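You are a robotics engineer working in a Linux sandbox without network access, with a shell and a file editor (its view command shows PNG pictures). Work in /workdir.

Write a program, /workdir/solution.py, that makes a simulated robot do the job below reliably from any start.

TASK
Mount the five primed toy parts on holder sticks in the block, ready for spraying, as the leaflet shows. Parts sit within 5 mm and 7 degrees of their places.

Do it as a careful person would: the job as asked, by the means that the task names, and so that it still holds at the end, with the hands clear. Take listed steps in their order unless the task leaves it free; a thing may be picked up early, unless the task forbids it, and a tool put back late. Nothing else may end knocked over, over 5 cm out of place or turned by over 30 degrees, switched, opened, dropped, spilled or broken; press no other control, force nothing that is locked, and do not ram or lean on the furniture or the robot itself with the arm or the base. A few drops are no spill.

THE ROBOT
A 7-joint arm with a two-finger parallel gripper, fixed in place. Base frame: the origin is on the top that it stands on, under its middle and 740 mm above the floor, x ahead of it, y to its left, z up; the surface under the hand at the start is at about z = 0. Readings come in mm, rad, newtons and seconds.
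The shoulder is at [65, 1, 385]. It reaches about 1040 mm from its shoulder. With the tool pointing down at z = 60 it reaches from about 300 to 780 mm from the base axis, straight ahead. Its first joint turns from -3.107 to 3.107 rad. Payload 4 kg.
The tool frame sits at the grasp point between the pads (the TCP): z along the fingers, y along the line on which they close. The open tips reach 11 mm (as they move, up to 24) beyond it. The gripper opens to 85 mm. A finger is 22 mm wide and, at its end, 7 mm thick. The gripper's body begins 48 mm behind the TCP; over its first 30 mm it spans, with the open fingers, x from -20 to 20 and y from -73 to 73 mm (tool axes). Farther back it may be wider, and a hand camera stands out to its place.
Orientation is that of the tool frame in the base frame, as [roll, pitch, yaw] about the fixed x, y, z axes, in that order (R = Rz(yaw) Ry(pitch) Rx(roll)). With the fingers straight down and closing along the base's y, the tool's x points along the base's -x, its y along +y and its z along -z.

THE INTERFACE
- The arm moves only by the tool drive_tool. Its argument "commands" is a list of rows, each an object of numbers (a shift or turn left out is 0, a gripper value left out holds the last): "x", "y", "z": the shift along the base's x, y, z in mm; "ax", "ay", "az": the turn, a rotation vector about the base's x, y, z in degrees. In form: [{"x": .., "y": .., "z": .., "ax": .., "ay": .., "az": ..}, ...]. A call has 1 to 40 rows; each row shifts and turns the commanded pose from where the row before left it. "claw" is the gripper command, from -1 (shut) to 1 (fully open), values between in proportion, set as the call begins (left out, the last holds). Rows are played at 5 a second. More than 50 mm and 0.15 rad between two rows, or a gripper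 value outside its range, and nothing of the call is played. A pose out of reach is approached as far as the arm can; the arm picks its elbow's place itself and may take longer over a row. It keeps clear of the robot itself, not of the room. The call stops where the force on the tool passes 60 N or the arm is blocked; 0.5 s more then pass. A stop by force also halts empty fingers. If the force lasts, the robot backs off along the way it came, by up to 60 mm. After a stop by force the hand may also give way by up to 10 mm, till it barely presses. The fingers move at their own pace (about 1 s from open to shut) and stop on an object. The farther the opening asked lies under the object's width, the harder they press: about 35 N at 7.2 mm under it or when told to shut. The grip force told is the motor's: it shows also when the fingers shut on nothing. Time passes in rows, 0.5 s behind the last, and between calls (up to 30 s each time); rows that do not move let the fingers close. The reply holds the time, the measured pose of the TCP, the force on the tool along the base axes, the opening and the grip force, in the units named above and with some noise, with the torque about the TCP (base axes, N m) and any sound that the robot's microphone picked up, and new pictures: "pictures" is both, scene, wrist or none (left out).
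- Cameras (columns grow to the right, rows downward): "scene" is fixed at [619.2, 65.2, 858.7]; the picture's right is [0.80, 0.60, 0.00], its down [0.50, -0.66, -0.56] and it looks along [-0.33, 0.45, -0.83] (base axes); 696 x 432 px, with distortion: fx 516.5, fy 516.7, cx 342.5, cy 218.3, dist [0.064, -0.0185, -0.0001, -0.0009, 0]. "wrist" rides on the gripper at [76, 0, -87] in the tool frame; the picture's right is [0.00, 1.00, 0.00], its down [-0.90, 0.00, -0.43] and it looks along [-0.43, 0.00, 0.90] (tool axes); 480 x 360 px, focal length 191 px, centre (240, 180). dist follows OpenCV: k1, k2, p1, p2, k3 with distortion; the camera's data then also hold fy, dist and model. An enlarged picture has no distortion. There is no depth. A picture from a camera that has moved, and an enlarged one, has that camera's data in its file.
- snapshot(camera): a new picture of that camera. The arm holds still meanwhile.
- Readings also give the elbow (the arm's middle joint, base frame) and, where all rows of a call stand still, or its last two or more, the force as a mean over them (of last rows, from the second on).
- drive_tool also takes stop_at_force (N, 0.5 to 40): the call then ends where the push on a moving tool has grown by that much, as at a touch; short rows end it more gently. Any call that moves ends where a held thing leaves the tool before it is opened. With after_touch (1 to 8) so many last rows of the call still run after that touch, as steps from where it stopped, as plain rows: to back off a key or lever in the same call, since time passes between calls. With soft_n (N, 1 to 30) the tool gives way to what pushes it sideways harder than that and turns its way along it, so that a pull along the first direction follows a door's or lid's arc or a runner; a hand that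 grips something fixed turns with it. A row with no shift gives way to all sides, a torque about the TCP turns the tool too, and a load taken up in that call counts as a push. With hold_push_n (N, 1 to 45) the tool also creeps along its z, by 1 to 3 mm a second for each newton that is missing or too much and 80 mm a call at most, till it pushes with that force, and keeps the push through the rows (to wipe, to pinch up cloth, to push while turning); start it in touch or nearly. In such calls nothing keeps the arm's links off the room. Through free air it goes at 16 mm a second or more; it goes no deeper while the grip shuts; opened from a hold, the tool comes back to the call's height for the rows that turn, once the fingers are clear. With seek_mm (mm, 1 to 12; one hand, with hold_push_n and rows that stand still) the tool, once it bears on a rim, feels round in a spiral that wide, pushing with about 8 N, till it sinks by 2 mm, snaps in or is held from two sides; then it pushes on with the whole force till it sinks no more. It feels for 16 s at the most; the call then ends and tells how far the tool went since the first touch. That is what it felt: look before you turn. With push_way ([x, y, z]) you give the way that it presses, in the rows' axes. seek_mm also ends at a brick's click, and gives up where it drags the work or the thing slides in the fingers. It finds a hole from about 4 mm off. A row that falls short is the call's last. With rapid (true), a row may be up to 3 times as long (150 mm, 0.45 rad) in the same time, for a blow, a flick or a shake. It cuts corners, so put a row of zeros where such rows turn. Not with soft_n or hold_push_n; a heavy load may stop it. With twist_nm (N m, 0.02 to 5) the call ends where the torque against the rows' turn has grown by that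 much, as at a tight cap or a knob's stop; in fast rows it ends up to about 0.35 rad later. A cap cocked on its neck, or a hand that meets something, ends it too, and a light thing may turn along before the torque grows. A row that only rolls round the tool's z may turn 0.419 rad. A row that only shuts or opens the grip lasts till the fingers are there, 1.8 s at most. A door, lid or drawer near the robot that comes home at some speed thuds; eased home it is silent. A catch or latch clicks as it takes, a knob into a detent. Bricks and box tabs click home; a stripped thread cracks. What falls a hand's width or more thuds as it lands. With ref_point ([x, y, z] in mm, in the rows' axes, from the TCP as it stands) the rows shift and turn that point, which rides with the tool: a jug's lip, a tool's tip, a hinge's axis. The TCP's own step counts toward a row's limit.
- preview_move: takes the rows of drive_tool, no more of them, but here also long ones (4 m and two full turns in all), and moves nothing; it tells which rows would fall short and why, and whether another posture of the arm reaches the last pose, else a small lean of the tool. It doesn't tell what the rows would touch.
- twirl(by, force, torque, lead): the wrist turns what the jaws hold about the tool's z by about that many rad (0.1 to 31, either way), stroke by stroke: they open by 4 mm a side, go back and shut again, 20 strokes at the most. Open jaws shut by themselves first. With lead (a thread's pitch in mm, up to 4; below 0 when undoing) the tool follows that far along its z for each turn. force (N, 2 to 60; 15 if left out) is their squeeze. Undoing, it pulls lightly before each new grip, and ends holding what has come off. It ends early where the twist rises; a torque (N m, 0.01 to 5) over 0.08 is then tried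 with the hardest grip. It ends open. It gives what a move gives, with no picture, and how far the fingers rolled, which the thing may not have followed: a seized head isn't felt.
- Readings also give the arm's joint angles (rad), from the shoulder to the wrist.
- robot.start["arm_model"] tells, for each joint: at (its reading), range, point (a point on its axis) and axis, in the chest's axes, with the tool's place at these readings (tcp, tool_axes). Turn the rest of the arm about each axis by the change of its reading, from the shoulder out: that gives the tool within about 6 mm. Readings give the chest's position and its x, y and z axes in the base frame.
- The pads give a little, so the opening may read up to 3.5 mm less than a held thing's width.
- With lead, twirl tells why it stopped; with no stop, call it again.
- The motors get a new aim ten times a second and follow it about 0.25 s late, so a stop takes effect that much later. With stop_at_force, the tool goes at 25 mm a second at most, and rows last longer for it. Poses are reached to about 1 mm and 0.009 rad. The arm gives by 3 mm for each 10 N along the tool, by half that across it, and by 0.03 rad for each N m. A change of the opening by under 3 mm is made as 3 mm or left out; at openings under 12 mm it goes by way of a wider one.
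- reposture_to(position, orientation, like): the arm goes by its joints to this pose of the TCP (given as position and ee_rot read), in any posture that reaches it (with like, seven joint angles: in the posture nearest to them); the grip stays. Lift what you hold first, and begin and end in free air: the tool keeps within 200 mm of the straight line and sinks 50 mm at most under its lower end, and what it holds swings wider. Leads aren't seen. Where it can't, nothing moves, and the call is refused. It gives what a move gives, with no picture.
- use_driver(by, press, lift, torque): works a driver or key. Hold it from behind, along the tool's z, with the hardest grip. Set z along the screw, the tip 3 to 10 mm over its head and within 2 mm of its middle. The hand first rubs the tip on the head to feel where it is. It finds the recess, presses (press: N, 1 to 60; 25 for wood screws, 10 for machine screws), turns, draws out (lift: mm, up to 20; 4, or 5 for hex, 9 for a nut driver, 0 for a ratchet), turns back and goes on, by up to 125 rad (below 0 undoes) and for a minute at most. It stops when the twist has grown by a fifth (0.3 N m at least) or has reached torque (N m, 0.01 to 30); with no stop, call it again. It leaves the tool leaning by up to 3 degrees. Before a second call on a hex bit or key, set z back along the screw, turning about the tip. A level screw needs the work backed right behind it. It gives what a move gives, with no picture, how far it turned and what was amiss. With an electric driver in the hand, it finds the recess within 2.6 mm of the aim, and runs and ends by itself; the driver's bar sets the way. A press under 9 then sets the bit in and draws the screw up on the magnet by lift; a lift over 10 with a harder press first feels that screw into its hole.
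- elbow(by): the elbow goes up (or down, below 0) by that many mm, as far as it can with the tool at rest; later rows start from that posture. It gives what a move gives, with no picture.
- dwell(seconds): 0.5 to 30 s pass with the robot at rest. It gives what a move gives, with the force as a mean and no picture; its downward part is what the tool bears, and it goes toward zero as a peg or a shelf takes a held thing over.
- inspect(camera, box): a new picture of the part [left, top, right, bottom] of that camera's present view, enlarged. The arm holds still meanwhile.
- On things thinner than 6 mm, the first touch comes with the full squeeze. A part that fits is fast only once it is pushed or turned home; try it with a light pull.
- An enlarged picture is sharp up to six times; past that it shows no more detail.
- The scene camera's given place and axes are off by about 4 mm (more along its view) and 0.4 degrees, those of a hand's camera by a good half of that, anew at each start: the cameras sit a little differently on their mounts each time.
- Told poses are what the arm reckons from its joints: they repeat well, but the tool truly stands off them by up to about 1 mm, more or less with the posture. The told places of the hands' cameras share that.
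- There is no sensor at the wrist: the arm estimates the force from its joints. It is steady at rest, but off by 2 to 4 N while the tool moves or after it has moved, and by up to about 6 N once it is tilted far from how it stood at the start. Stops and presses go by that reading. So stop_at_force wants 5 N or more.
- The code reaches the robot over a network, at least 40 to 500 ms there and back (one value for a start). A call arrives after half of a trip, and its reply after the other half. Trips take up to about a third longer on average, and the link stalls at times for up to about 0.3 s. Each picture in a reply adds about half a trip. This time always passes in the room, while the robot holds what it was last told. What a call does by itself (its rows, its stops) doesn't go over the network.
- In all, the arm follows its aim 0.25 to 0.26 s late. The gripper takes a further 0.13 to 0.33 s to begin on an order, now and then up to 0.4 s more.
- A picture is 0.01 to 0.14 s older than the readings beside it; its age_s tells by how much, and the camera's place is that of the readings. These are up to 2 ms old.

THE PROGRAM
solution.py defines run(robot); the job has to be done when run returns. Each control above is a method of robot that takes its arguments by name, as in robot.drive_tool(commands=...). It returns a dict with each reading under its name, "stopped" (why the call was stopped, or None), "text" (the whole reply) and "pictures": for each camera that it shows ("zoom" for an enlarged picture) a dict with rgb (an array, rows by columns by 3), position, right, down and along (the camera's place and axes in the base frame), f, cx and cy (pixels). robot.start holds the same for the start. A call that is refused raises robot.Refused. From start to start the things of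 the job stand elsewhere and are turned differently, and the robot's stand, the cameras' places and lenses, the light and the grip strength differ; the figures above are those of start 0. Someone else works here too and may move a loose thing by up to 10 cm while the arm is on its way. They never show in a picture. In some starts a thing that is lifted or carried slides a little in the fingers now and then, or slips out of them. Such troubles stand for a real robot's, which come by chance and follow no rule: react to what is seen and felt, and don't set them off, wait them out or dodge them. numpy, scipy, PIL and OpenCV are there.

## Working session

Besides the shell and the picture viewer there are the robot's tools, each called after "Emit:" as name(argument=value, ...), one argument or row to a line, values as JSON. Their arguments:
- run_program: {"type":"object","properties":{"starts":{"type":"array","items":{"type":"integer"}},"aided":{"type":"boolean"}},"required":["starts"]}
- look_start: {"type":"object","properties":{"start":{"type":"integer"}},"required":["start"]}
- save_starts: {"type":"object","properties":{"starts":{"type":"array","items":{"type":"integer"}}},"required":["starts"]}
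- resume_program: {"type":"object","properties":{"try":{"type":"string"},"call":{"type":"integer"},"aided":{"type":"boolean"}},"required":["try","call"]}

Start 0 reads:
time_s: 0.0
position: [-50.7, 457.1, 295.7]
ee_rot: [3.142, 0.0, 3.14]
force: [0.0, 0.0, 0.0]
ft_torque: [0.0, 0.0, 0.0]
opening: 85.2
grasp_force: 0.0
joint angles: [1.717, 0.489, -0.134, 1.59, 0.073, 1.066, 1.271]
elbow: [37.1, 196.1, 757.1]
chest position: [0.2, -0.3, 384.6]
chest axes: [[1.0, -0.0002, 0.0], [0.0002, 1.0, 0.0], [0.0, 0.0, 1.0]]
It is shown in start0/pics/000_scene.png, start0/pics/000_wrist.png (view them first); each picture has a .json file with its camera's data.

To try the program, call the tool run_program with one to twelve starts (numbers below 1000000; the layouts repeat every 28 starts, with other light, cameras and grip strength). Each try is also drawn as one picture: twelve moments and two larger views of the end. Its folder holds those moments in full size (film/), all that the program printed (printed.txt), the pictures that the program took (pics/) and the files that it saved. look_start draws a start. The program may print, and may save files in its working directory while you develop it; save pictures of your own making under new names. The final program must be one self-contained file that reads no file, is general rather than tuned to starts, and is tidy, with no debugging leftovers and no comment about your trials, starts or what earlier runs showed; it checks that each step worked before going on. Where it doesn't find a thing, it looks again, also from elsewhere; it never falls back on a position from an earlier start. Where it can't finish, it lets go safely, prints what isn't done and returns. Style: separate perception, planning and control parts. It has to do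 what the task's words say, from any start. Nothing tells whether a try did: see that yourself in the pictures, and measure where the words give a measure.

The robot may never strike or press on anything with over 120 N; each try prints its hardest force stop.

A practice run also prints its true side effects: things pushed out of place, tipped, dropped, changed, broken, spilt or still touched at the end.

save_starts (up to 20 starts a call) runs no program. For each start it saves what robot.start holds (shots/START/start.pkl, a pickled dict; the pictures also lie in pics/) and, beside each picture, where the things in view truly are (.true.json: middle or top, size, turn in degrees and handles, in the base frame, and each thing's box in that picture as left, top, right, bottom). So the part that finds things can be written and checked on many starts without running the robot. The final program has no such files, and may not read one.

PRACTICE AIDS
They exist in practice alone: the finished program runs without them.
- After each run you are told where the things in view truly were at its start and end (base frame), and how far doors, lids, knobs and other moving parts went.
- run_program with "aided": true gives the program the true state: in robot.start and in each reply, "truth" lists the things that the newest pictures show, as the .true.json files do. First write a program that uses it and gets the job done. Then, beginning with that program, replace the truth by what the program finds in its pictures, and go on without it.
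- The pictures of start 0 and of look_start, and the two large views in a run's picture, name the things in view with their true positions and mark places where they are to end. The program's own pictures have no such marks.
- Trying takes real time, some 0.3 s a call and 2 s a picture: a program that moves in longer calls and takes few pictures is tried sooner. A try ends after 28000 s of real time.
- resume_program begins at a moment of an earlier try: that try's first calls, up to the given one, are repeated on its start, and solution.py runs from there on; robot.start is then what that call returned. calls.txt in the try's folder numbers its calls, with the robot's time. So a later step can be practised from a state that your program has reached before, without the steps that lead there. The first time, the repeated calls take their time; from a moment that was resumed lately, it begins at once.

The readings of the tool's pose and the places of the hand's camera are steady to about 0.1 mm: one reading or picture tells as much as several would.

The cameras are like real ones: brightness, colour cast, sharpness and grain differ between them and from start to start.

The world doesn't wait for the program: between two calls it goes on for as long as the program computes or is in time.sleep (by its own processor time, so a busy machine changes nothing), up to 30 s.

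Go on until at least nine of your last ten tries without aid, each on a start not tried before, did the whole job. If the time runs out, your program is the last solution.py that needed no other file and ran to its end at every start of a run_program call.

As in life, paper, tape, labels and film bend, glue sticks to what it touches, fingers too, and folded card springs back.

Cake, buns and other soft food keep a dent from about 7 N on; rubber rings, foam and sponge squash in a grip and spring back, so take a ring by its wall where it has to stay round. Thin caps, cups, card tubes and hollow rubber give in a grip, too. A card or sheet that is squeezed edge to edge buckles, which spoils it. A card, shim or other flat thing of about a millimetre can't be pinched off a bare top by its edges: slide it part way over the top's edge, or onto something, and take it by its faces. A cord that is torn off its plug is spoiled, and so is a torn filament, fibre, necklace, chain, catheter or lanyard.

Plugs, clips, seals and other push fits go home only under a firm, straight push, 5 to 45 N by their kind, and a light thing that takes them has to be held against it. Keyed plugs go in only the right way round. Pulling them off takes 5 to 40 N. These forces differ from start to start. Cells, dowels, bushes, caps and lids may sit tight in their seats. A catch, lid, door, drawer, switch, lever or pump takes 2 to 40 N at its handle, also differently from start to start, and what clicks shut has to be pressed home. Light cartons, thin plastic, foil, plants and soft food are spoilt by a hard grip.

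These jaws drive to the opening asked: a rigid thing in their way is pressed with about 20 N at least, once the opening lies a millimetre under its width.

```bash
cd /workdir; ls -laR . | head -50; cat start0/pics/*.json; nproc; python3 -V
```

```text
.:
total 16
drwxr-xr-x  4 agent agent 4096 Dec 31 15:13 .
drwxr-xr-x 22 root  root  4096 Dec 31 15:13 ..
drwxr-xr-x  2 agent agent 4096 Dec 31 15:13 pics
drwxr-xr-x  3 agent agent 4096 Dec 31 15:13 start0

./pics:
total 8
drwxr-xr-x 2 agent agent 4096 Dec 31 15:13 .
drwxr-xr-x 4 agent agent 4096 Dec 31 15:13 ..

./start0:
total 12
drwxr-xr-x 3 agent agent 4096 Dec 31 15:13 .
drwxr-xr-x 4 agent agent 4096 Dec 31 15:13 ..
drwxr-xr-x 2 agent agent 4096 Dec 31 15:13 pics

./start0/pics:
total 660
drwxr-xr-x 2 agent agent   4096 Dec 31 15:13 .
drwxr-xr-x 3 agent agent   4096 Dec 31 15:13 ..
-rw-r--r-- 1 agent agent    270 Jan  1  1970 000_scene.json
-rw-r--r-- 1 agent agent 449999 Jan  1  1970 000_scene.png
-rw-r--r-- 1 agent agent    192 Jan  1  1970 000_wrist.json
-rw-r--r-- 1 agent agent 207679 Jan  1  1970 000_wrist.png
{"position": [619.2, 65.2, 858.7], "right": [0.7995, 0.6006, 0.0], "down": [0.4988, -0.664, -0.557], "along": [-0.3346, 0.4454, -0.8305], "f": 516.5, "cx": 342.5, "cy": 218.3, "fy": 516.7, "dist": [0.064, -0.0185, -0.0001, -0.0009, 0], "model": "radial", "age_s": 0.081}{"position": [-126.7, 456.8, 382.6], "right": [0.0009, 1.0, 0.001], "down": [0.9026, -0.0012, 0.4305], "along": [0.4305, 0.0005, -0.9026], "f": 191.0, "cx": 240.0, "cy": 180.0, "age_s": 0.039}2
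Python 3.13.15
```

View /workdir/start0/pics/000_scene.png

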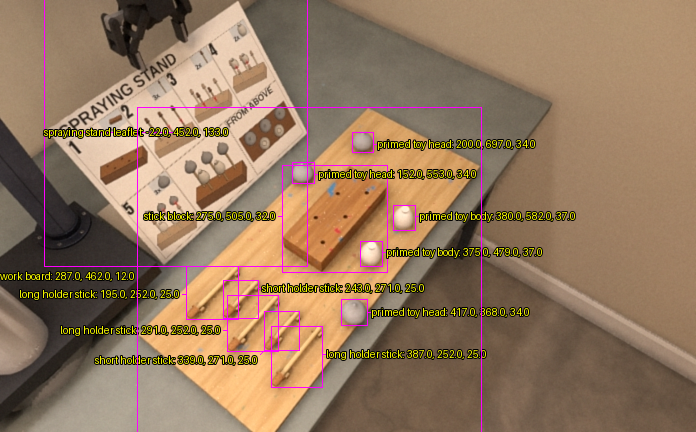

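View /workdir/start0/pics/000_wrist.png

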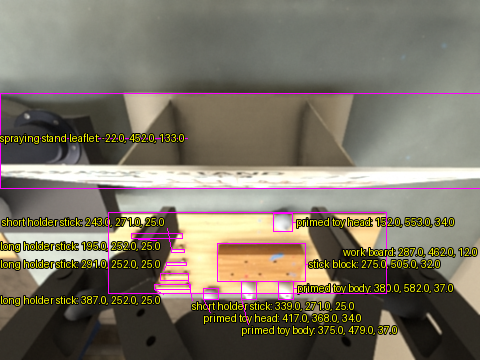

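Emit:
save_starts(
  starts=[0,1,2,3,4,5,6,7,8,9,10,11,12,13],
)

```text
shots/0: start.pkl, pics/000_scene.true.json, pics/000_wrist.true.json
shots/1: start.pkl, pics/000_scene.true.json, pics/000_wrist.true.json
shots/2: start.pkl, pics/000_scene.true.json, pics/000_wrist.true.json
shots/3: start.pkl, pics/000_scene.true.json, pics/000_wrist.true.json
shots/4: start.pkl, pics/000_scene.true.json, pics/000_wrist.true.json
shots/5: start.pkl, pics/000_scene.true.json, pics/000_wrist.true.json
shots/6: start.pkl, pics/000_scene.true.json, pics/000_wrist.true.json
shots/7: start.pkl, pics/000_scene.true.json, pics/000_wrist.true.json
shots/8: start.pkl, pics/000_scene.true.json, pics/000_wrist.true.json
shots/9: start.pkl, pics/000_scene.true.json, pics/000_wrist.true.json
shots/10: start.pkl, pics/000_scene.true.json, pics/000_wrist.true.json
shots/11: start.pkl, pics/000_scene.true.json, pics/000_wrist.true.json
shots/12: start.pkl, pics/000_scene.true.json, pics/000_wrist.true.json
shots/13: start.pkl, pics/000_scene.true.json, pics/000_wrist.true.json
```

```bash
cd /workdir; ls -R shots | head -30; cat shots/0/pics/*.true.json 2>/dev/null || find . -name "*.true.json" | head
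```

```text
shots:
0
1
10
11
12
13
2
3
4
5
6
7
8
9

shots/0:
pics
start.pkl

shots/0/pics:
000_scene.json
000_scene.png
000_scene.true.json
000_wrist.json
000_wrist.png
000_wrist.true.json

shots/1:
pics
{"time_s": 0.0, "things": [{"name": "stick block", "centre": [275.0, 505.0, 32.0], "size": [210.0, 90.0, 40.0], "yaw": -90.0, "tilt": 0, "foot_top_z": [12.0, 52.0], "box": [282, 165, 387, 272]}, {"name": "long holder stick", "centre": [387.0, 252.0, 25.0], "size": [18.0, 18.0, 120.0], "yaw": 180.0, "tilt": 90, "foot_top_z": [14.0, 36.0], "box": [271, 326, 322, 387]}, {"name": "long holder stick", "centre": [291.0, 252.0, 25.0], "size": [18.0, 18.0, 120.0], "yaw": 180.0, "tilt": 90, "foot_top_z": [14.0, 36.0], "box": [227, 295, 278, 351]}, {"name": "long holder stick", "centre": [195.0, 252.0, 25.0], "size": [18.0, 18.0, 120.0], "yaw": 180.0, "tilt": 90, "foot_top_z": [14.0, 36.0], "box": [186, 266, 238, 319]}, {"name": "short holder stick", "centre": [339.0, 271.0, 25.0], "size": [18.0, 18.0, 82.0], "yaw": 180.0, "tilt": 90, "foot_top_z": [14.0, 36.0], "box": [264, 311, 299, 350]}, {"name": "short holder stick", "centre": [243.0, 271.0, 25.0], "size": [18.0, 18.0, 82.0], "yaw": 180.0, "tilt": 90, "foot_top_z": [14.0, 36.0], "box": [223, 280, 258, 318]}, {"name": "primed toy head", "centre": [417.0, 368.0, 34.0], "size": [45.0, 45.0, 44.0], "yaw": 37.0, "tilt": 0, "foot_top_z": [12.0, 56.0], "box": [341, 299, 367, 325]}, {"name": "primed toy head", "centre": [200.0, 697.0, 34.0], "size": [45.0, 45.0, 44.0], "yaw": -168.0, "tilt": 0, "foot_top_z": [12.0, 56.0], "box": [352, 132, 373, 152]}, {"name": "primed toy head", "centre": [152.0, 553.0, 34.0], "size": [45.0, 45.0, 44.0], "yaw": -158.0, "tilt": 0, "foot_top_z": [12.0, 56.0], "box": [292, 162, 314, 183]}, {"name": "primed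 toy body", "centre": [380.0, 582.0, 37.0], "size": [41.0, 41.0, 49.0], "yaw": 163.0, "tilt": 0, "foot_top_z": [12.0, 61.0], "box": [393, 205, 415, 230]}, {"name": "primed toy body", "centre": [375.0, 479.0, 37.0], "size": [41.0, 41.0, 49.0], "yaw": -21.0, "tilt": 0, "foot_top_z": [12.0, 61.0], "box": [360, 241, 382, 266]}, {"name": "spraying stand leaflet", "centre": [-22.0, 452.0, 133.0], "size": [420.0, 193.0, 265.0], "yaw": 90.0, "tilt": 0, "foot_top_z": [0.0, 265.0], "box": [44, -2, 307, 266]}, {"name": "work board", "centre": [287.0, 462.0, 12.0], "size": [680.0, 290.0, 24.0], "yaw": 90.0, "tilt": 0, "foot_top_z": [0.0, 24.0], "box": [137, 107, 481, 440]}]}{"time_s": 0.0, "things": [{"name": "stick block", "centre": [275.0, 505.0, 32.0], "size": [210.0, 90.0, 40.0], "yaw": -90.0, "tilt": 0, "foot_top_z": [12.0, 52.0], "box": [217, 243, 305, 281]}, {"name": "long holder stick", "centre": [387.0, 252.0, 25.0], "size": [18.0, 18.0, 120.0], "yaw": 180.0, "tilt": 90, "foot_top_z": [14.0, 36.0], "box": [154, 284, 190, 289]}, {"name": "long holder stick", "centre": [291.0, 252.0, 25.0], "size": [18.0, 18.0, 120.0], "yaw": 180.0, "tilt": 90, "foot_top_z": [14.0, 36.0], "box": [166, 262, 186, 265]}, {"name": "long holder stick", "centre": [195.0, 252.0, 25.0], "size": [18.0, 18.0, 120.0], "yaw": 180.0, "tilt": 90, "foot_top_z": [14.0, 36.0], "box": [131, 233, 182, 238]}, {"name": "short holder stick", "centre": [339.0, 271.0, 25.0], "size": [18.0, 18.0, 82.0], "yaw": 180.0, "tilt": 90, "foot_top_z": [14.0, 36.0], "box": [160, 273, 188, 280]}, {"name": "short holder stick", "centre": [243.0, 271.0, 25.0], "size": [18.0, 18.0, 82.0], "yaw": 180.0, "tilt": 90, "foot_top_z": [14.0, 36.0], "box": [171, 249, 184, 252]}, {"name": "primed toy head", "centre": [417.0, 368.0, 34.0],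 "size": [45.0, 45.0, 44.0], "yaw": 37.0, "tilt": 0, "foot_top_z": [12.0, 56.0], "box": [203, 288, 218, 299]}, {"name": "primed toy head", "centre": [200.0, 697.0, 34.0], "size": [45.0, 45.0, 44.0], "yaw": -168.0, "tilt": 0, "foot_top_z": [12.0, 56.0]}, {"name": "primed toy head", "centre": [152.0, 553.0, 34.0], "size": [45.0, 45.0, 44.0], "yaw": -158.0, "tilt": 0, "foot_top_z": [12.0, 56.0], "box": [273, 213, 292, 231]}, {"name": "primed toy body", "centre": [380.0, 582.0, 37.0], "size": [41.0, 41.0, 49.0], "yaw": 163.0, "tilt": 0, "foot_top_z": [12.0, 61.0], "box": [278, 281, 293, 299]}, {"name": "primed toy body", "centre": [375.0, 479.0, 37.0], "size": [41.0, 41.0, 49.0], "yaw": -21.0, "tilt": 0, "foot_top_z": [12.0, 61.0], "box": [241, 281, 256, 299]}, {"name": "spraying stand leaflet", "centre": [-22.0, 452.0, 133.0], "size": [420.0, 193.0, 265.0], "yaw": 90.0, "tilt": 0, "foot_top_z": [0.0, 265.0], "box": [0, 93, 480, 188]}, {"name": "work board", "centre": [287.0, 462.0, 12.0], "size": [680.0, 290.0, 24.0], "yaw": 90.0, "tilt": 0, "foot_top_z": [0.0, 24.0], "box": [108, 212, 386, 293]}]}
```

Emit:
save_starts(
  starts=[14,15,16,17,18,19,20,21,22,23,24,25,26,27],
)

```text
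shots/14: start.pkl, pics/000_scene.true.json, pics/000_wrist.true.json
shots/15: start.pkl, pics/000_scene.true.json, pics/000_wrist.true.json
shots/16: start.pkl, pics/000_scene.true.json, pics/000_wrist.true.json
shots/17: start.pkl, pics/000_scene.true.json, pics/000_wrist.true.json
shots/18: start.pkl, pics/000_scene.true.json, pics/000_wrist.true.json
shots/19: start.pkl, pics/000_scene.true.json, pics/000_wrist.true.json
shots/20: start.pkl, pics/000_scene.true.json, pics/000_wrist.true.json
shots/21: start.pkl, pics/000_scene.true.json, pics/000_wrist.true.json
shots/22: start.pkl, pics/000_scene.true.json, pics/000_wrist.true.json
shots/23: start.pkl, pics/000_scene.true.json, pics/000_wrist.true.json
shots/24: start.pkl, pics/000_scene.true.json, pics/000_wrist.true.json
shots/25: start.pkl, pics/000_scene.true.json, pics/000_wrist.true.json
shots/26: start.pkl, pics/000_scene.true.json, pics/000_wrist.true.json
shots/27: start.pkl, pics/000_scene.true.json, pics/000_wrist.true.json
```

```bash
cd /workdir; python3 -c "
import pickle
s=pickle.load(open('shots/0/start.pkl','rb'))
for k,v in s.items():
    if k=='pictures':
        for c,p in v.items(): print(c,{a:(b if a!='rgb' else b.shape) for a,b in p.items()})
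    else: print(k,v)
"
mkdir -p my; python3 -c "
import cv2,numpy as np
ims=[cv2.imread(f'shots/{i}/pics/000_scene.png') for i in range(14)]
print([i.shape for i in ims])
ims=[cv2.resize(i,(696,432)) for i in ims]
cv2.imwrite('my/m0.png',np.vstack([np.hstack(ims[i:i+2]) for i in range(0,6,2)]))
cv2.imwrite('my/m1.png',np.vstack([np.hstack(ims[i:i+2]) for i in range(6,12,2)]))
"
```

```text
stopped None
text time_s: 0.0
position: [-50.7, 457.1, 295.7]
ee_rot: [3.142, 0.0, 3.14]
force: [0.0, 0.0, 0.0]
ft_torque: [0.0, 0.0, 0.0]
opening: 85.2
grasp_force: 0.0
joint angles: [1.717, 0.489, -0.134, 1.59, 0.073, 1.066, 1.271]
elbow: [37.1, 196.1, 757.1]
chest position: [0.2, -0.3, 384.6]
chest axes: [[1.0, -0.0002, 0.0], [0.0002, 1.0, 0.0], [0.0, 0.0, 1.0]]
time_s 0.0
position [-50.7, 457.1, 295.7]
ee_rot [3.142, 0.0, 3.14]
force [0.0, 0.0, 0.0]
ft_torque [0.0, 0.0, 0.0]
opening 85.2
grasp_force 0.0
joint angles [1.717, 0.489, -0.134, 1.59, 0.073, 1.066, 1.271]
elbow [37.1, 196.1, 757.1]
chest position [0.2, -0.3, 384.6]
chest axes [[1.0, -0.0002, 0.0], [0.0002, 1.0, 0.0], [0.0, 0.0, 1.0]]
scene {'position': array([619.2,  65.2, 858.7]), 'right': array([0.7995, 0.6006, 0.    ]), 'down': array([ 0.4988, -0.664 , -0.557 ]), 'along': array([-0.3346,  0.4454, -0.8305]), 'f': 516.5, 'cx': 342.5, 'cy': 218.3, 'fy': 516.7, 'dist': array([ 0.064 , -0.0185, -0.0001, -0.0009,  0.    ]), 'model': 'radial', 'age_s': 0.081, 'rgb': (432, 696, 3)}
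wrist {'position': array([-126.7,  456.8,  382.6]), 'right': array([9.e-04, 1.e+00, 1.e-03]), 'down': array([ 0.9026, -0.0012,  0.4305]), 'along': array([ 4.305e-01,  5.000e-04, -9.026e-01]), 'f': 191.0, 'cx': 240.0, 'cy': 180.0, 'age_s': 0.039, 'rgb': (360, 480, 3)}
arm_model {'at': [1.71671, 0.48922, -0.13422, 1.59034, 0.07278, 1.06675, 1.27025], 'range': [[-3.05433, 3.05433], [-2.19911, 2.19911], [-3.05433, 3.05433], [0.03491, 2.53073], [-3.05433, 3.05433], [-2.04204, 2.04204], [-3.05433, 3.05433]], 'point': [[60.0, 0.0, -128.3], [65.3, 0.8, 0.0], [57.2, 99.5, 185.7], [36.7, 195.7, 371.8], [-23.2, 368.4, 271.6], [-50.7, 457.0, 220.5], [-50.8, 457.0, 53.0]], 'axis': [[0.0, 0.0, 1.0], [-0.9894, -0.1454, 0.0], [0.0683, -0.4649, -0.8827], [-0.9633, -0.2609, 0.0628], [0.2582, -0.8368, 0.4828], [-0.9554, -0.2953, -0.0009], [-0.0008, -0.0004, 1.0]], 'slides': [False, False, False, False, False, False, False], 'tcp': [-50.7, 457.1, -89.0], 'tool_axes': [[-1.0, 0.0009, -0.0008], [0.0009, 1.0, 0.0004], [0.0008, 0.0004, -1.0]]}
[(432, 696, 3), (432, 696, 3), (432, 696, 3), (432, 696, 3), (432, 696, 3), (432, 696, 3), (432, 696, 3), (432, 696, 3), (432, 696, 3), (432, 696, 3), (432, 696, 3), (432, 696, 3), (432, 696, 3), (432, 696, 3)]
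```

View /workdir/my/m0.png

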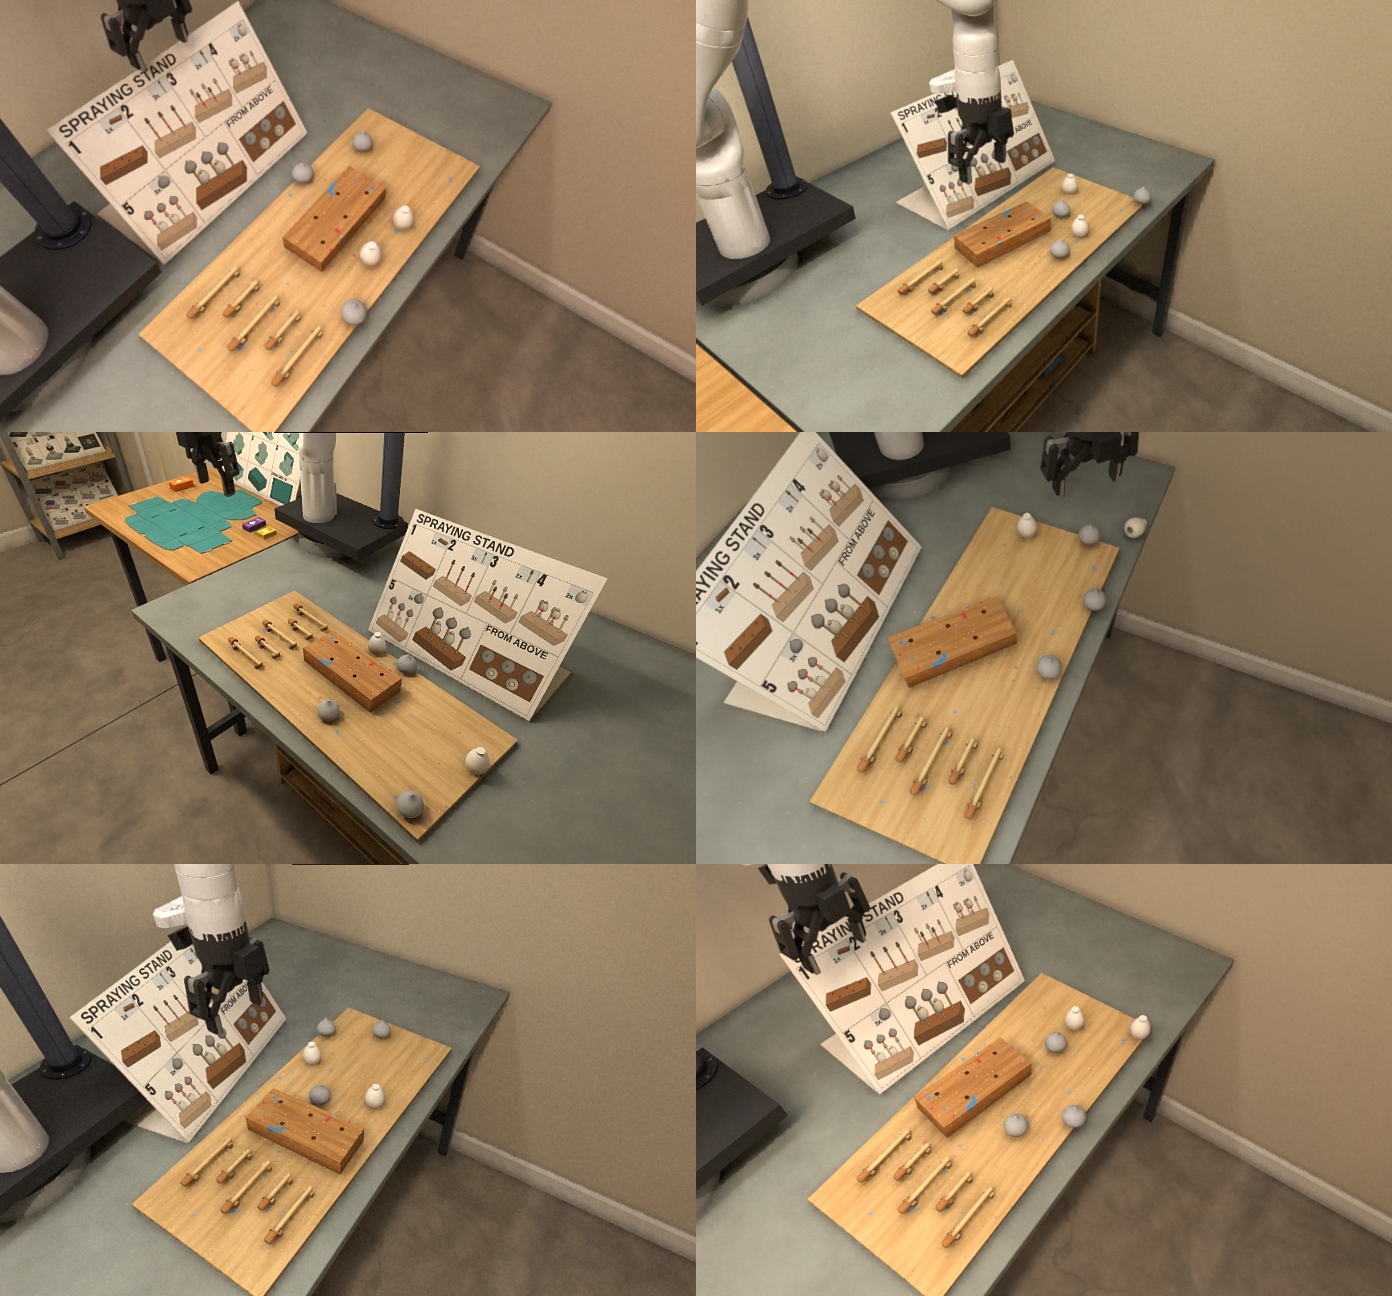

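View /workdir/my/m1.png

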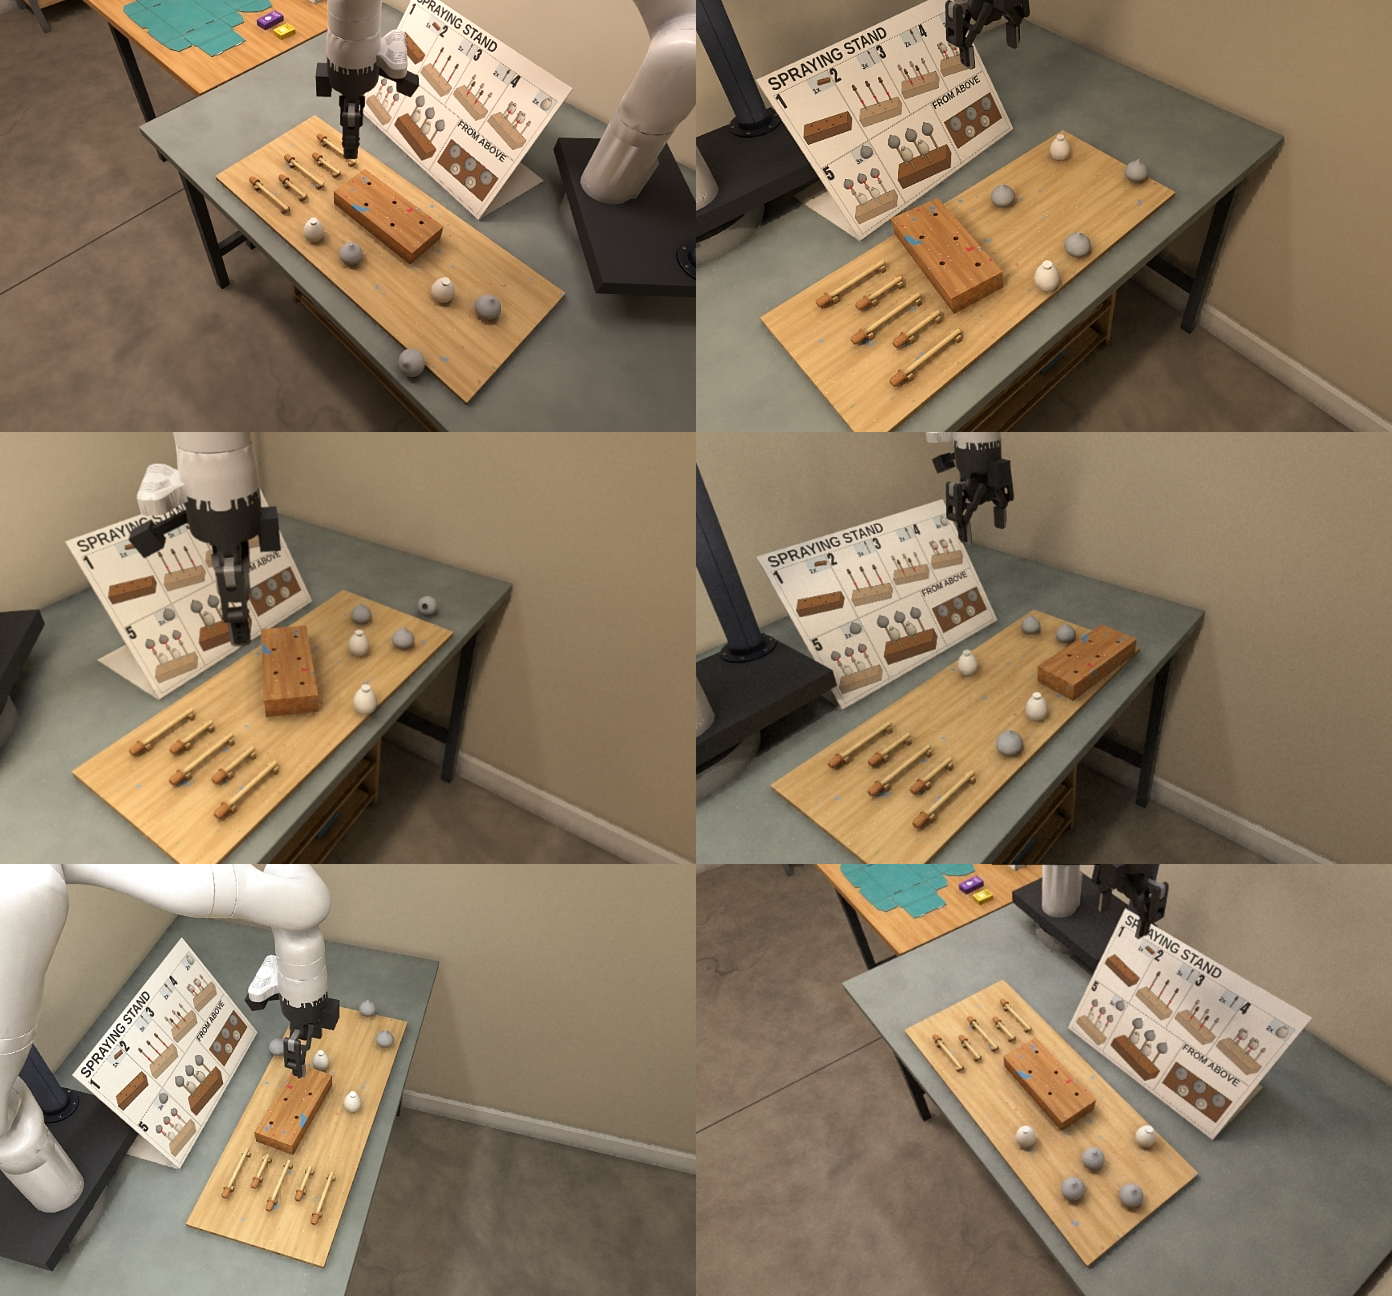

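```bash
cd /workdir; python3 -c "
import cv2,numpy as np
ims=[cv2.imread(f'shots/{i}/pics/000_scene.png') for i in range(28)]
ims+= [ims[0]*0]*2
cv2.imwrite('my/m2.png',np.vstack([np.hstack(ims[i:i+2]) for i in range(12,18,2)]))
cv2.imwrite('my/m3.png',np.vstack([np.hstack(ims[i:i+2]) for i in range(18,24,2)]))
cv2.imwrite('my/m4.png',np.vstack([np.hstack(ims[i:i+2]) for i in range(24,28,2)]))
"
python3 -c "
import json,pickle
for i in range(28):
    t=json.load(open(f'shots/{i}/pics/000_scene.true.json'))['things']
    s=pickle.load(open(f'shots/{i}/start.pkl','rb'))
    print('==',i,s['position'],s['ee_rot'],'cam',s['pictures']['scene']['position'], 'f',s['pictures']['scene']['f'])
    short={'stick block':'BLK','long holder stick':'L','short holder stick':'S','primed toy head':'H','primed toy body':'B','spraying stand leaflet':'LF','work board':'WB'}
    print('  ',' '.join(f\"{short.get(x['name'],x['name'])}{tuple(int(c) for c in x['centre'])}y{int(x['yaw'])}\"+(f\"T{x['tilt']}\" if x['tilt'] and 'holder' not in x['name'] else '') for x in t))
"
```

```text
== 0 [-50.7, 457.1, 295.7] [3.142, 0.0, 3.14] cam [619.2  65.2 858.7] f 516.5
   BLK(275, 505, 32)y-90 L(387, 252, 25)y180 L(291, 252, 25)y180 L(195, 252, 25)y180 S(339, 271, 25)y180 S(243, 271, 25)y180 H(417, 368, 34)y37 H(200, 697, 34)y-168 H(152, 553, 34)y-158 B(380, 582, 37)y163 B(375, 479, 37)y-21 LF(-22, 452, 133)y90 WB(287, 462, 12)y90
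== 1 [467.1, 277.8, 299.7] [3.141, -0.002, 3.142] cam [1093.4 -384.   839.8] f 574.4
   BLK(390, 411, 32)y-103 L(534, 199, 25)y-180 L(438, 199, 25)y-180 L(342, 198, 25)y-180 S(486, 218, 25)y-180 S(390, 218, 25)y-180 H(438, 574, 34)y-31 H(568, 744, 34)y-122 H(525, 445, 34)y-73 B(395, 674, 37)y-139 B(518, 538, 37)y78 WB(433, 409, 12)y90
== 2 [441.4, 112.0, 341.5] [-3.142, 0.0, -3.141] cam [946.  980.1 740.6] f 478.4
   BLK(409, 469, 32)y87 L(529, 253, 25)y177 L(434, 257, 25)y177 L(338, 262, 25)y177 S(482, 274, 25)y177 S(386, 279, 25)y177 H(520, 516, 34)y-37 H(567, 758, 34)y-154 H(308, 542, 34)y-98 B(418, 791, 37)y1 B(307, 454, 37)y13
== 3 [454.5, 224.4, 275.4] [3.142, 0.0, 3.142] cam [1023.9  -94.7  900.8] f 547.3
   BLK(504, -43, 32)y94 L(767, -78, 25)y-135 L(699, -146, 25)y-135 L(632, -214, 25)y-135 S(720, -99, 25)y-135 S(652, -167, 25)y-135 H(515, 234, 34)y168 H(368, 291, 34)y-31 H(617, 98, 34)y159 B(301, 181, 37)y-20 B(377, 398, 17)y-114T105 WB(548, 0, 12)y135
== 4 [309.9, 296.0, 295.2] [3.142, 0.0, -3.141] cam [ 763.5 -105.4  731.7] f 468.2
   BLK(398, 327, 32)y3 L(479, 173, 25)y179 L(383, 175, 25)y179 L(287, 177, 25)y179 S(431, 193, 25)y179 S(335, 195, 25)y179 H(256, 611, 34)y165 H(368, 420, 34)y-3 H(372, 675, 34)y-16 B(469, 474, 37)y74 B(284, 512, 37)y-87 WB(383, 385, 12)y89 LF(78, 385, 133)y101
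== 5 [129.6, 412.7, 301.8] [3.141, 0.0, 3.141] cam [754.9  82.5 838.9] f 518.2
   BLK(324, 471, 32)y79 L(479, 269, 25)y-180 L(383, 268, 25)y-180 L(287, 268, 25)y-180 S(431, 288, 25)y-180 S(335, 287, 25)y-180 H(514, 528, 34)y12 H(438, 450, 34)y156 H(385, 653, 34)y145 B(507, 786, 37)y-96 B(383, 726, 37)y28 LF(97, 578, 133)y85 WB(378, 478, 12)y90
== 6 [540.6, 54.9, 268.3] [-3.141, 0.002, -3.142] cam [532.4 705.5 857.2] f 535.8
   BLK(468, 31, 32)y136 L(710, -20, 25)y-134 L(644, -90, 25)y-134 L(577, -159, 25)y-134 S(663, -42, 25)y-134 S(597, -111, 25)y-134 H(433, 336, 25)y57T37 H(292, 228, 34)y99 H(536, 125, 34)y-164 B(610, 74, 37)y-118 B(369, 199, 37)y87 WB(489, 53, 12)y136 LF(329, -211, 133)y127
== 7 [319.0, 439.1, 292.4] [-3.14, 0.0, -3.141] cam [956.  -92.2 731.9] f 567.1
   BLK(397, 248, 32)y-10 L(529, 110, 25)y-179 L(433, 109, 25)y-179 L(337, 108, 25)y-179 S(481, 129, 25)y-179 S(385, 128, 25)y-179 H(538, 417, 34)y-94 H(489, 640, 34)y40 H(358, 411, 34)y52 B(552, 329, 37)y146 B(339, 585, 37)y172 LF(126, 371, 133)y97 WB(427, 319, 12)y91
== 8 [510.8, -185.3, 307.7] [3.142, 0.0, -3.142] cam [ 545.4 -722.1  646.6] f 527.0
   BLK(567, 49, 32)y-91 L(489, -207, 25)y133 L(423, -138, 25)y133 L(357, -68, 25)y133 S(470, -159, 25)y133 S(404, -90, 25)y133 H(802, 109, 34)y-171 H(894, 236, 17)y132T112 H(736, 210, 34)y-131 B(691, -60, 37)y0 B(711, 101, 37)y41 WB(573, 10, 12)y43
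== 9 [247.6, 484.4, 301.5] [3.141, 0.0, 3.141] cam [ 828.  -160.1  619. ] f 502.3
   BLK(418, 586, 32)y-96 L(422, 171, 25)y180 L(326, 172, 25)y180 L(230, 172, 25)y180 S(374, 190, 25)y180 S(278, 191, 25)y180 H(431, 310, 34)y151 H(237, 634, 34)y65 H(322, 650, 34)y75 B(418, 405, 37)y-90 B(227, 434, 37)y-42 LF(25, 435, 133)y87 WB(323, 382, 12)y90
== 10 [477.9, 258.9, 345.3] [3.141, 0.0, -3.141] cam [ 718.6 -358.3 1084.4] f 574.4
   BLK(402, 350, 32)y83 L(529, 158, 25)y179 L(433, 160, 25)y179 L(337, 162, 25)y179 S(481, 178, 25)y179 S(385, 180, 25)y179 H(547, 615, 34)y-155 H(478, 708, 34)y44 H(299, 515, 34)y12 B(523, 402, 37)y46 B(416, 500, 37)y-58 WB(434, 370, 12)y89 LF(121, 359, 133)y88
== 11 [232.4, 364.1, 361.6] [3.142, 0.0, 3.141] cam [778.3 818.6 878.1] f 465.9
   BLK(408, 385, 32)y89 L(534, 173, 25)y179 L(438, 175, 25)y179 L(342, 176, 25)y179 S(486, 193, 25)y179 S(390, 194, 25)y179 H(449, 579, 34)y-2 H(443, 680, 34)y127 H(521, 602, 34)y167 B(525, 459, 37)y-56 B(332, 610, 37)y9 LF(141, 476, 133)y95 WB(438, 385, 12)y89
== 12 [513.9, -178.0, 336.9] [-3.14, 0.0, 3.141] cam [1163.9 -120.1  726. ] f 495.0
   BLK(394, -41, 32)y149 L(712, -159, 25)y-133 L(647, -230, 25)y-133 L(582, -300, 25)y-133 S(666, -182, 25)y-133 S(601, -252, 25)y-133 H(493, 94, 34)y83 H(219, 207, 16)y87T132 H(568, 18, 34)y-176 B(272, 70, 37)y-3 B(372, 203, 37)y-14 WB(490, -90, 12)y137 LF(272, -314, 133)y140
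== 13 [193.3, 461.7, 327.9] [3.141, 0.0, 3.142] cam [ 567.5 -159.8  701.1] f 494.9
   BLK(311, 438, 32)y89 L(436, 225, 25)y179 L(340, 228, 25)y179 L(244, 230, 25)y179 S(389, 246, 25)y179 S(293, 248, 25)y179 H(397, 409, 34)y169 H(454, 771, 34)y42 H(369, 648, 34)y88 B(371, 775, 37)y45 B(446, 530, 37)y120 LF(34, 500, 133)y78 WB(341, 438, 12)y89
== 14 [35.1, 458.5, 338.6] [3.141, 0.0, -3.141] cam [879.9 920.6 702.6] f 535.2
   BLK(366, 466, 32)y89 L(491, 253, 25)y179 L(395, 255, 25)y179 L(299, 257, 25)y179 S(444, 273, 25)y179 S(348, 275, 25)y179 H(484, 501, 34)y-1 H(331, 745, 34)y-168 H(414, 621, 34)y-137 B(509, 638, 37)y95 B(272, 584, 37)y-10 LF(102, 457, 133)y82
== 15 [455.8, 295.8, 375.1] [3.141, 0.0, -3.141] cam [988.2  68.2 715.1] f 574.4
   BLK(273, 337, 32)y33 L(388, 162, 25)y-179 L(292, 160, 25)y-179 L(196, 159, 25)y-179 S(340, 180, 25)y-179 S(244, 179, 25)y-179 H(423, 415, 34)y-89 H(313, 677, 34)y8 H(401, 694, 34)y84 B(207, 514, 37)y-112 B(195, 596, 37)y-41 WB(285, 370, 12)y91
== 16 [417.6, 263.2, 294.5] [3.141, 0.0, 3.141] cam [815.7 -72.1 719.5] f 484.1
   BLK(353, 433, 32)y90 L(481, 222, 25)y180 L(385, 223, 25)y180 L(289, 224, 25)y180 S(433, 242, 25)y180 S(337, 242, 25)y180 H(480, 463, 34)y-31 H(377, 608, 34)y58 H(272, 697, 34)y131 B(254, 424, 37)y-38 B(357, 728, 37)y71 WB(383, 433, 12)y90 LF(91, 479, 133)y95
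== 17 [300.1, 364.5, 337.4] [3.142, -0.002, 3.14] cam [861.6 -66.1 744.3] f 547.0
   BLK(365, 406, 32)y87 L(485, 190, 25)y177 L(389, 194, 25)y177 L(293, 199, 25)y177 S(438, 211, 25)y177 S(342, 216, 25)y177 H(511, 455, 34)y-131 H(334, 692, 34)y87 H(488, 546, 34)y-7 B(272, 524, 37)y174 B(298, 579, 37)y84 LF(98, 451, 133)y93 WB(395, 404, 12)y87
== 18 [420.8, 344.8, 318.0] [3.142, 0.002, 3.142] cam [748.4 783.2 832.3] f 527.9
   BLK(503, 369, 32)y-102 L(540, 103, 25)y180 L(444, 103, 25)y180 L(348, 103, 25)y180 S(492, 122, 25)y180 S(396, 122, 25)y180 H(310, 374, 34)y-121 H(446, 571, 34)y-68 H(519, 533, 34)y104 B(349, 562, 37)y-153 B(393, 420, 37)y119 WB(440, 313, 12)y90 LF(132, 374, 133)y89
== 19 [534.9, 258.4, 294.8] [-3.142, 0.0, -3.14] cam [ 522.1 -746.8 1092.9] f 574.4
   BLK(558, 139, 32)y47 L(424, -132, 25)y135 L(356, -64, 25)y135 L(288, 3, 25)y135 S(404, -85, 25)y135 S(336, -17, 25)y135 H(568, -17, 34)y-62 H(597, 345, 34)y29 H(791, 222, 34)y-141 B(451, 220, 37)y180 B(391, 142, 37)y9 LF(338, 342, 133)y46 WB(501, 88, 12)y45
== 20 [199.1, 477.5, 283.8] [3.14, 0.0, -3.141] cam [529.6  10.6 892.2] f 464.8
   BLK(316, 430, 32)y35 L(386, 256, 25)y179 L(290, 257, 25)y179 L(194, 258, 25)y179 S(338, 275, 25)y179 S(242, 277, 25)y179 H(413, 796, 34)y-12 H(289, 766, 34)y20 H(182, 627, 34)y127 B(167, 496, 37)y94 B(147, 362, 37)y171 LF(-5, 450, 133)y92 WB(289, 467, 12)y89
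== 21 [514.2, 178.0, 335.6] [3.14, 0.0, 3.142] cam [791.4 556.6 871.8] f 521.6
   BLK(249, 301, 32)y-8 L(393, 159, 25)y-180 L(297, 159, 25)y-180 L(201, 158, 25)y-180 S(345, 178, 25)y-180 S(249, 177, 25)y-180 H(380, 481, 34)y-10 H(337, 679, 34)y-103 H(238, 649, 34)y131 B(159, 442, 37)y-88 B(416, 328, 37)y108 WB(292, 369, 12)y90
== 22 [172.3, 400.1, 320.0] [3.14, 0.0, 3.14] cam [760.9 910.9 777.6] f 474.8
   BLK(383, 328, 32)y173 L(485, 178, 25)y177 L(389, 182, 25)y177 L(293, 187, 25)y177 S(438, 199, 25)y177 S(342, 204, 25)y177 H(332, 430, 34)y45 H(468, 462, 34)y-45 H(360, 640, 34)y132 B(276, 624, 37)y-120 B(481, 724, 37)y-10 LF(86, 519, 133)y83 WB(395, 392, 12)y87
== 23 [449.2, 98.6, 374.0] [3.14, 0.0, -3.141] cam [ 616.  -654.2  713.5] f 574.4
   BLK(590, 76, 32)y43 L(525, -162, 25)y133 L(460, -92, 25)y133 L(394, -22, 25)y133 S(507, -114, 25)y133 S(441, -44, 25)y133 H(597, -38, 34)y75 H(772, 157, 34)y42 H(603, 219, 34)y35 B(676, -13, 37)y-32 B(754, 45, 37)y-72 LF(484, 333, 133)y41 WB(610, 54, 12)y43
== 24 [433.7, 327.5, 320.1] [-3.142, 0.0, -3.142] cam [ 509.9 -186.8  610.8] f 510.9
   BLK(304, 493, 32)y74 L(487, 302, 25)y180 L(391, 302, 25)y180 L(295, 302, 25)y180 S(439, 321, 25)y180 S(343, 321, 25)y180 H(442, 601, 34)y130 H(300, 660, 34)y-11 H(246, 748, 34)y-3 B(525, 620, 37)y-180 B(479, 496, 37)y17 WB(387, 512, 12)y90
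== 25 [352.1, 369.1, 277.5] [3.141, 0.0, -3.141] cam [758.1 -36.6 701.4] f 493.0
   BLK(297, 517, 32)y-107 L(482, 293, 25)y179 L(386, 294, 25)y179 L(290, 296, 25)y179 S(434, 313, 25)y179 S(338, 314, 25)y179 H(259, 721, 34)y177 H(474, 605, 34)y135 H(423, 503, 34)y128 B(371, 834, 37)y-120 B(480, 421, 37)y-133 WB(385, 505, 12)y89 LF(72, 452, 133)y89
== 26 [458.1, 291.8, 373.8] [3.142, 0.0, 3.14] cam [842.8 791.7 754.4] f 465.1
   BLK(310, 289, 32)y87 L(428, 72, 25)y177 L(332, 78, 25)y177 L(236, 83, 25)y177 S(381, 94, 25)y177 S(285, 100, 25)y177 H(318, 598, 34)y102 H(463, 681, 17)y-61T112 H(390, 436, 34)y-77 B(412, 258, 37)y15 B(458, 526, 37)y-120 WB(340, 288, 12)y87
== 27 [483.7, 247.5, 330.1] [3.142, 0.0, 3.141] cam [ 453.1 -647.9  623.8] f 506.2
   BLK(594, -10, 32)y145 L(524, -168, 25)y135 L(457, -99, 25)y135 L(389, -31, 25)y135 S(504, -120, 25)y135 S(437, -52, 25)y135 H(913, 292, 17)y16T112 H(707, 264, 34)y-28 H(727, 183, 34)y159 B(717, 43, 37)y109 B(585, 209, 37)y-2 LF(338, 235, 133)y42 WB(603, 51, 12)y45
```

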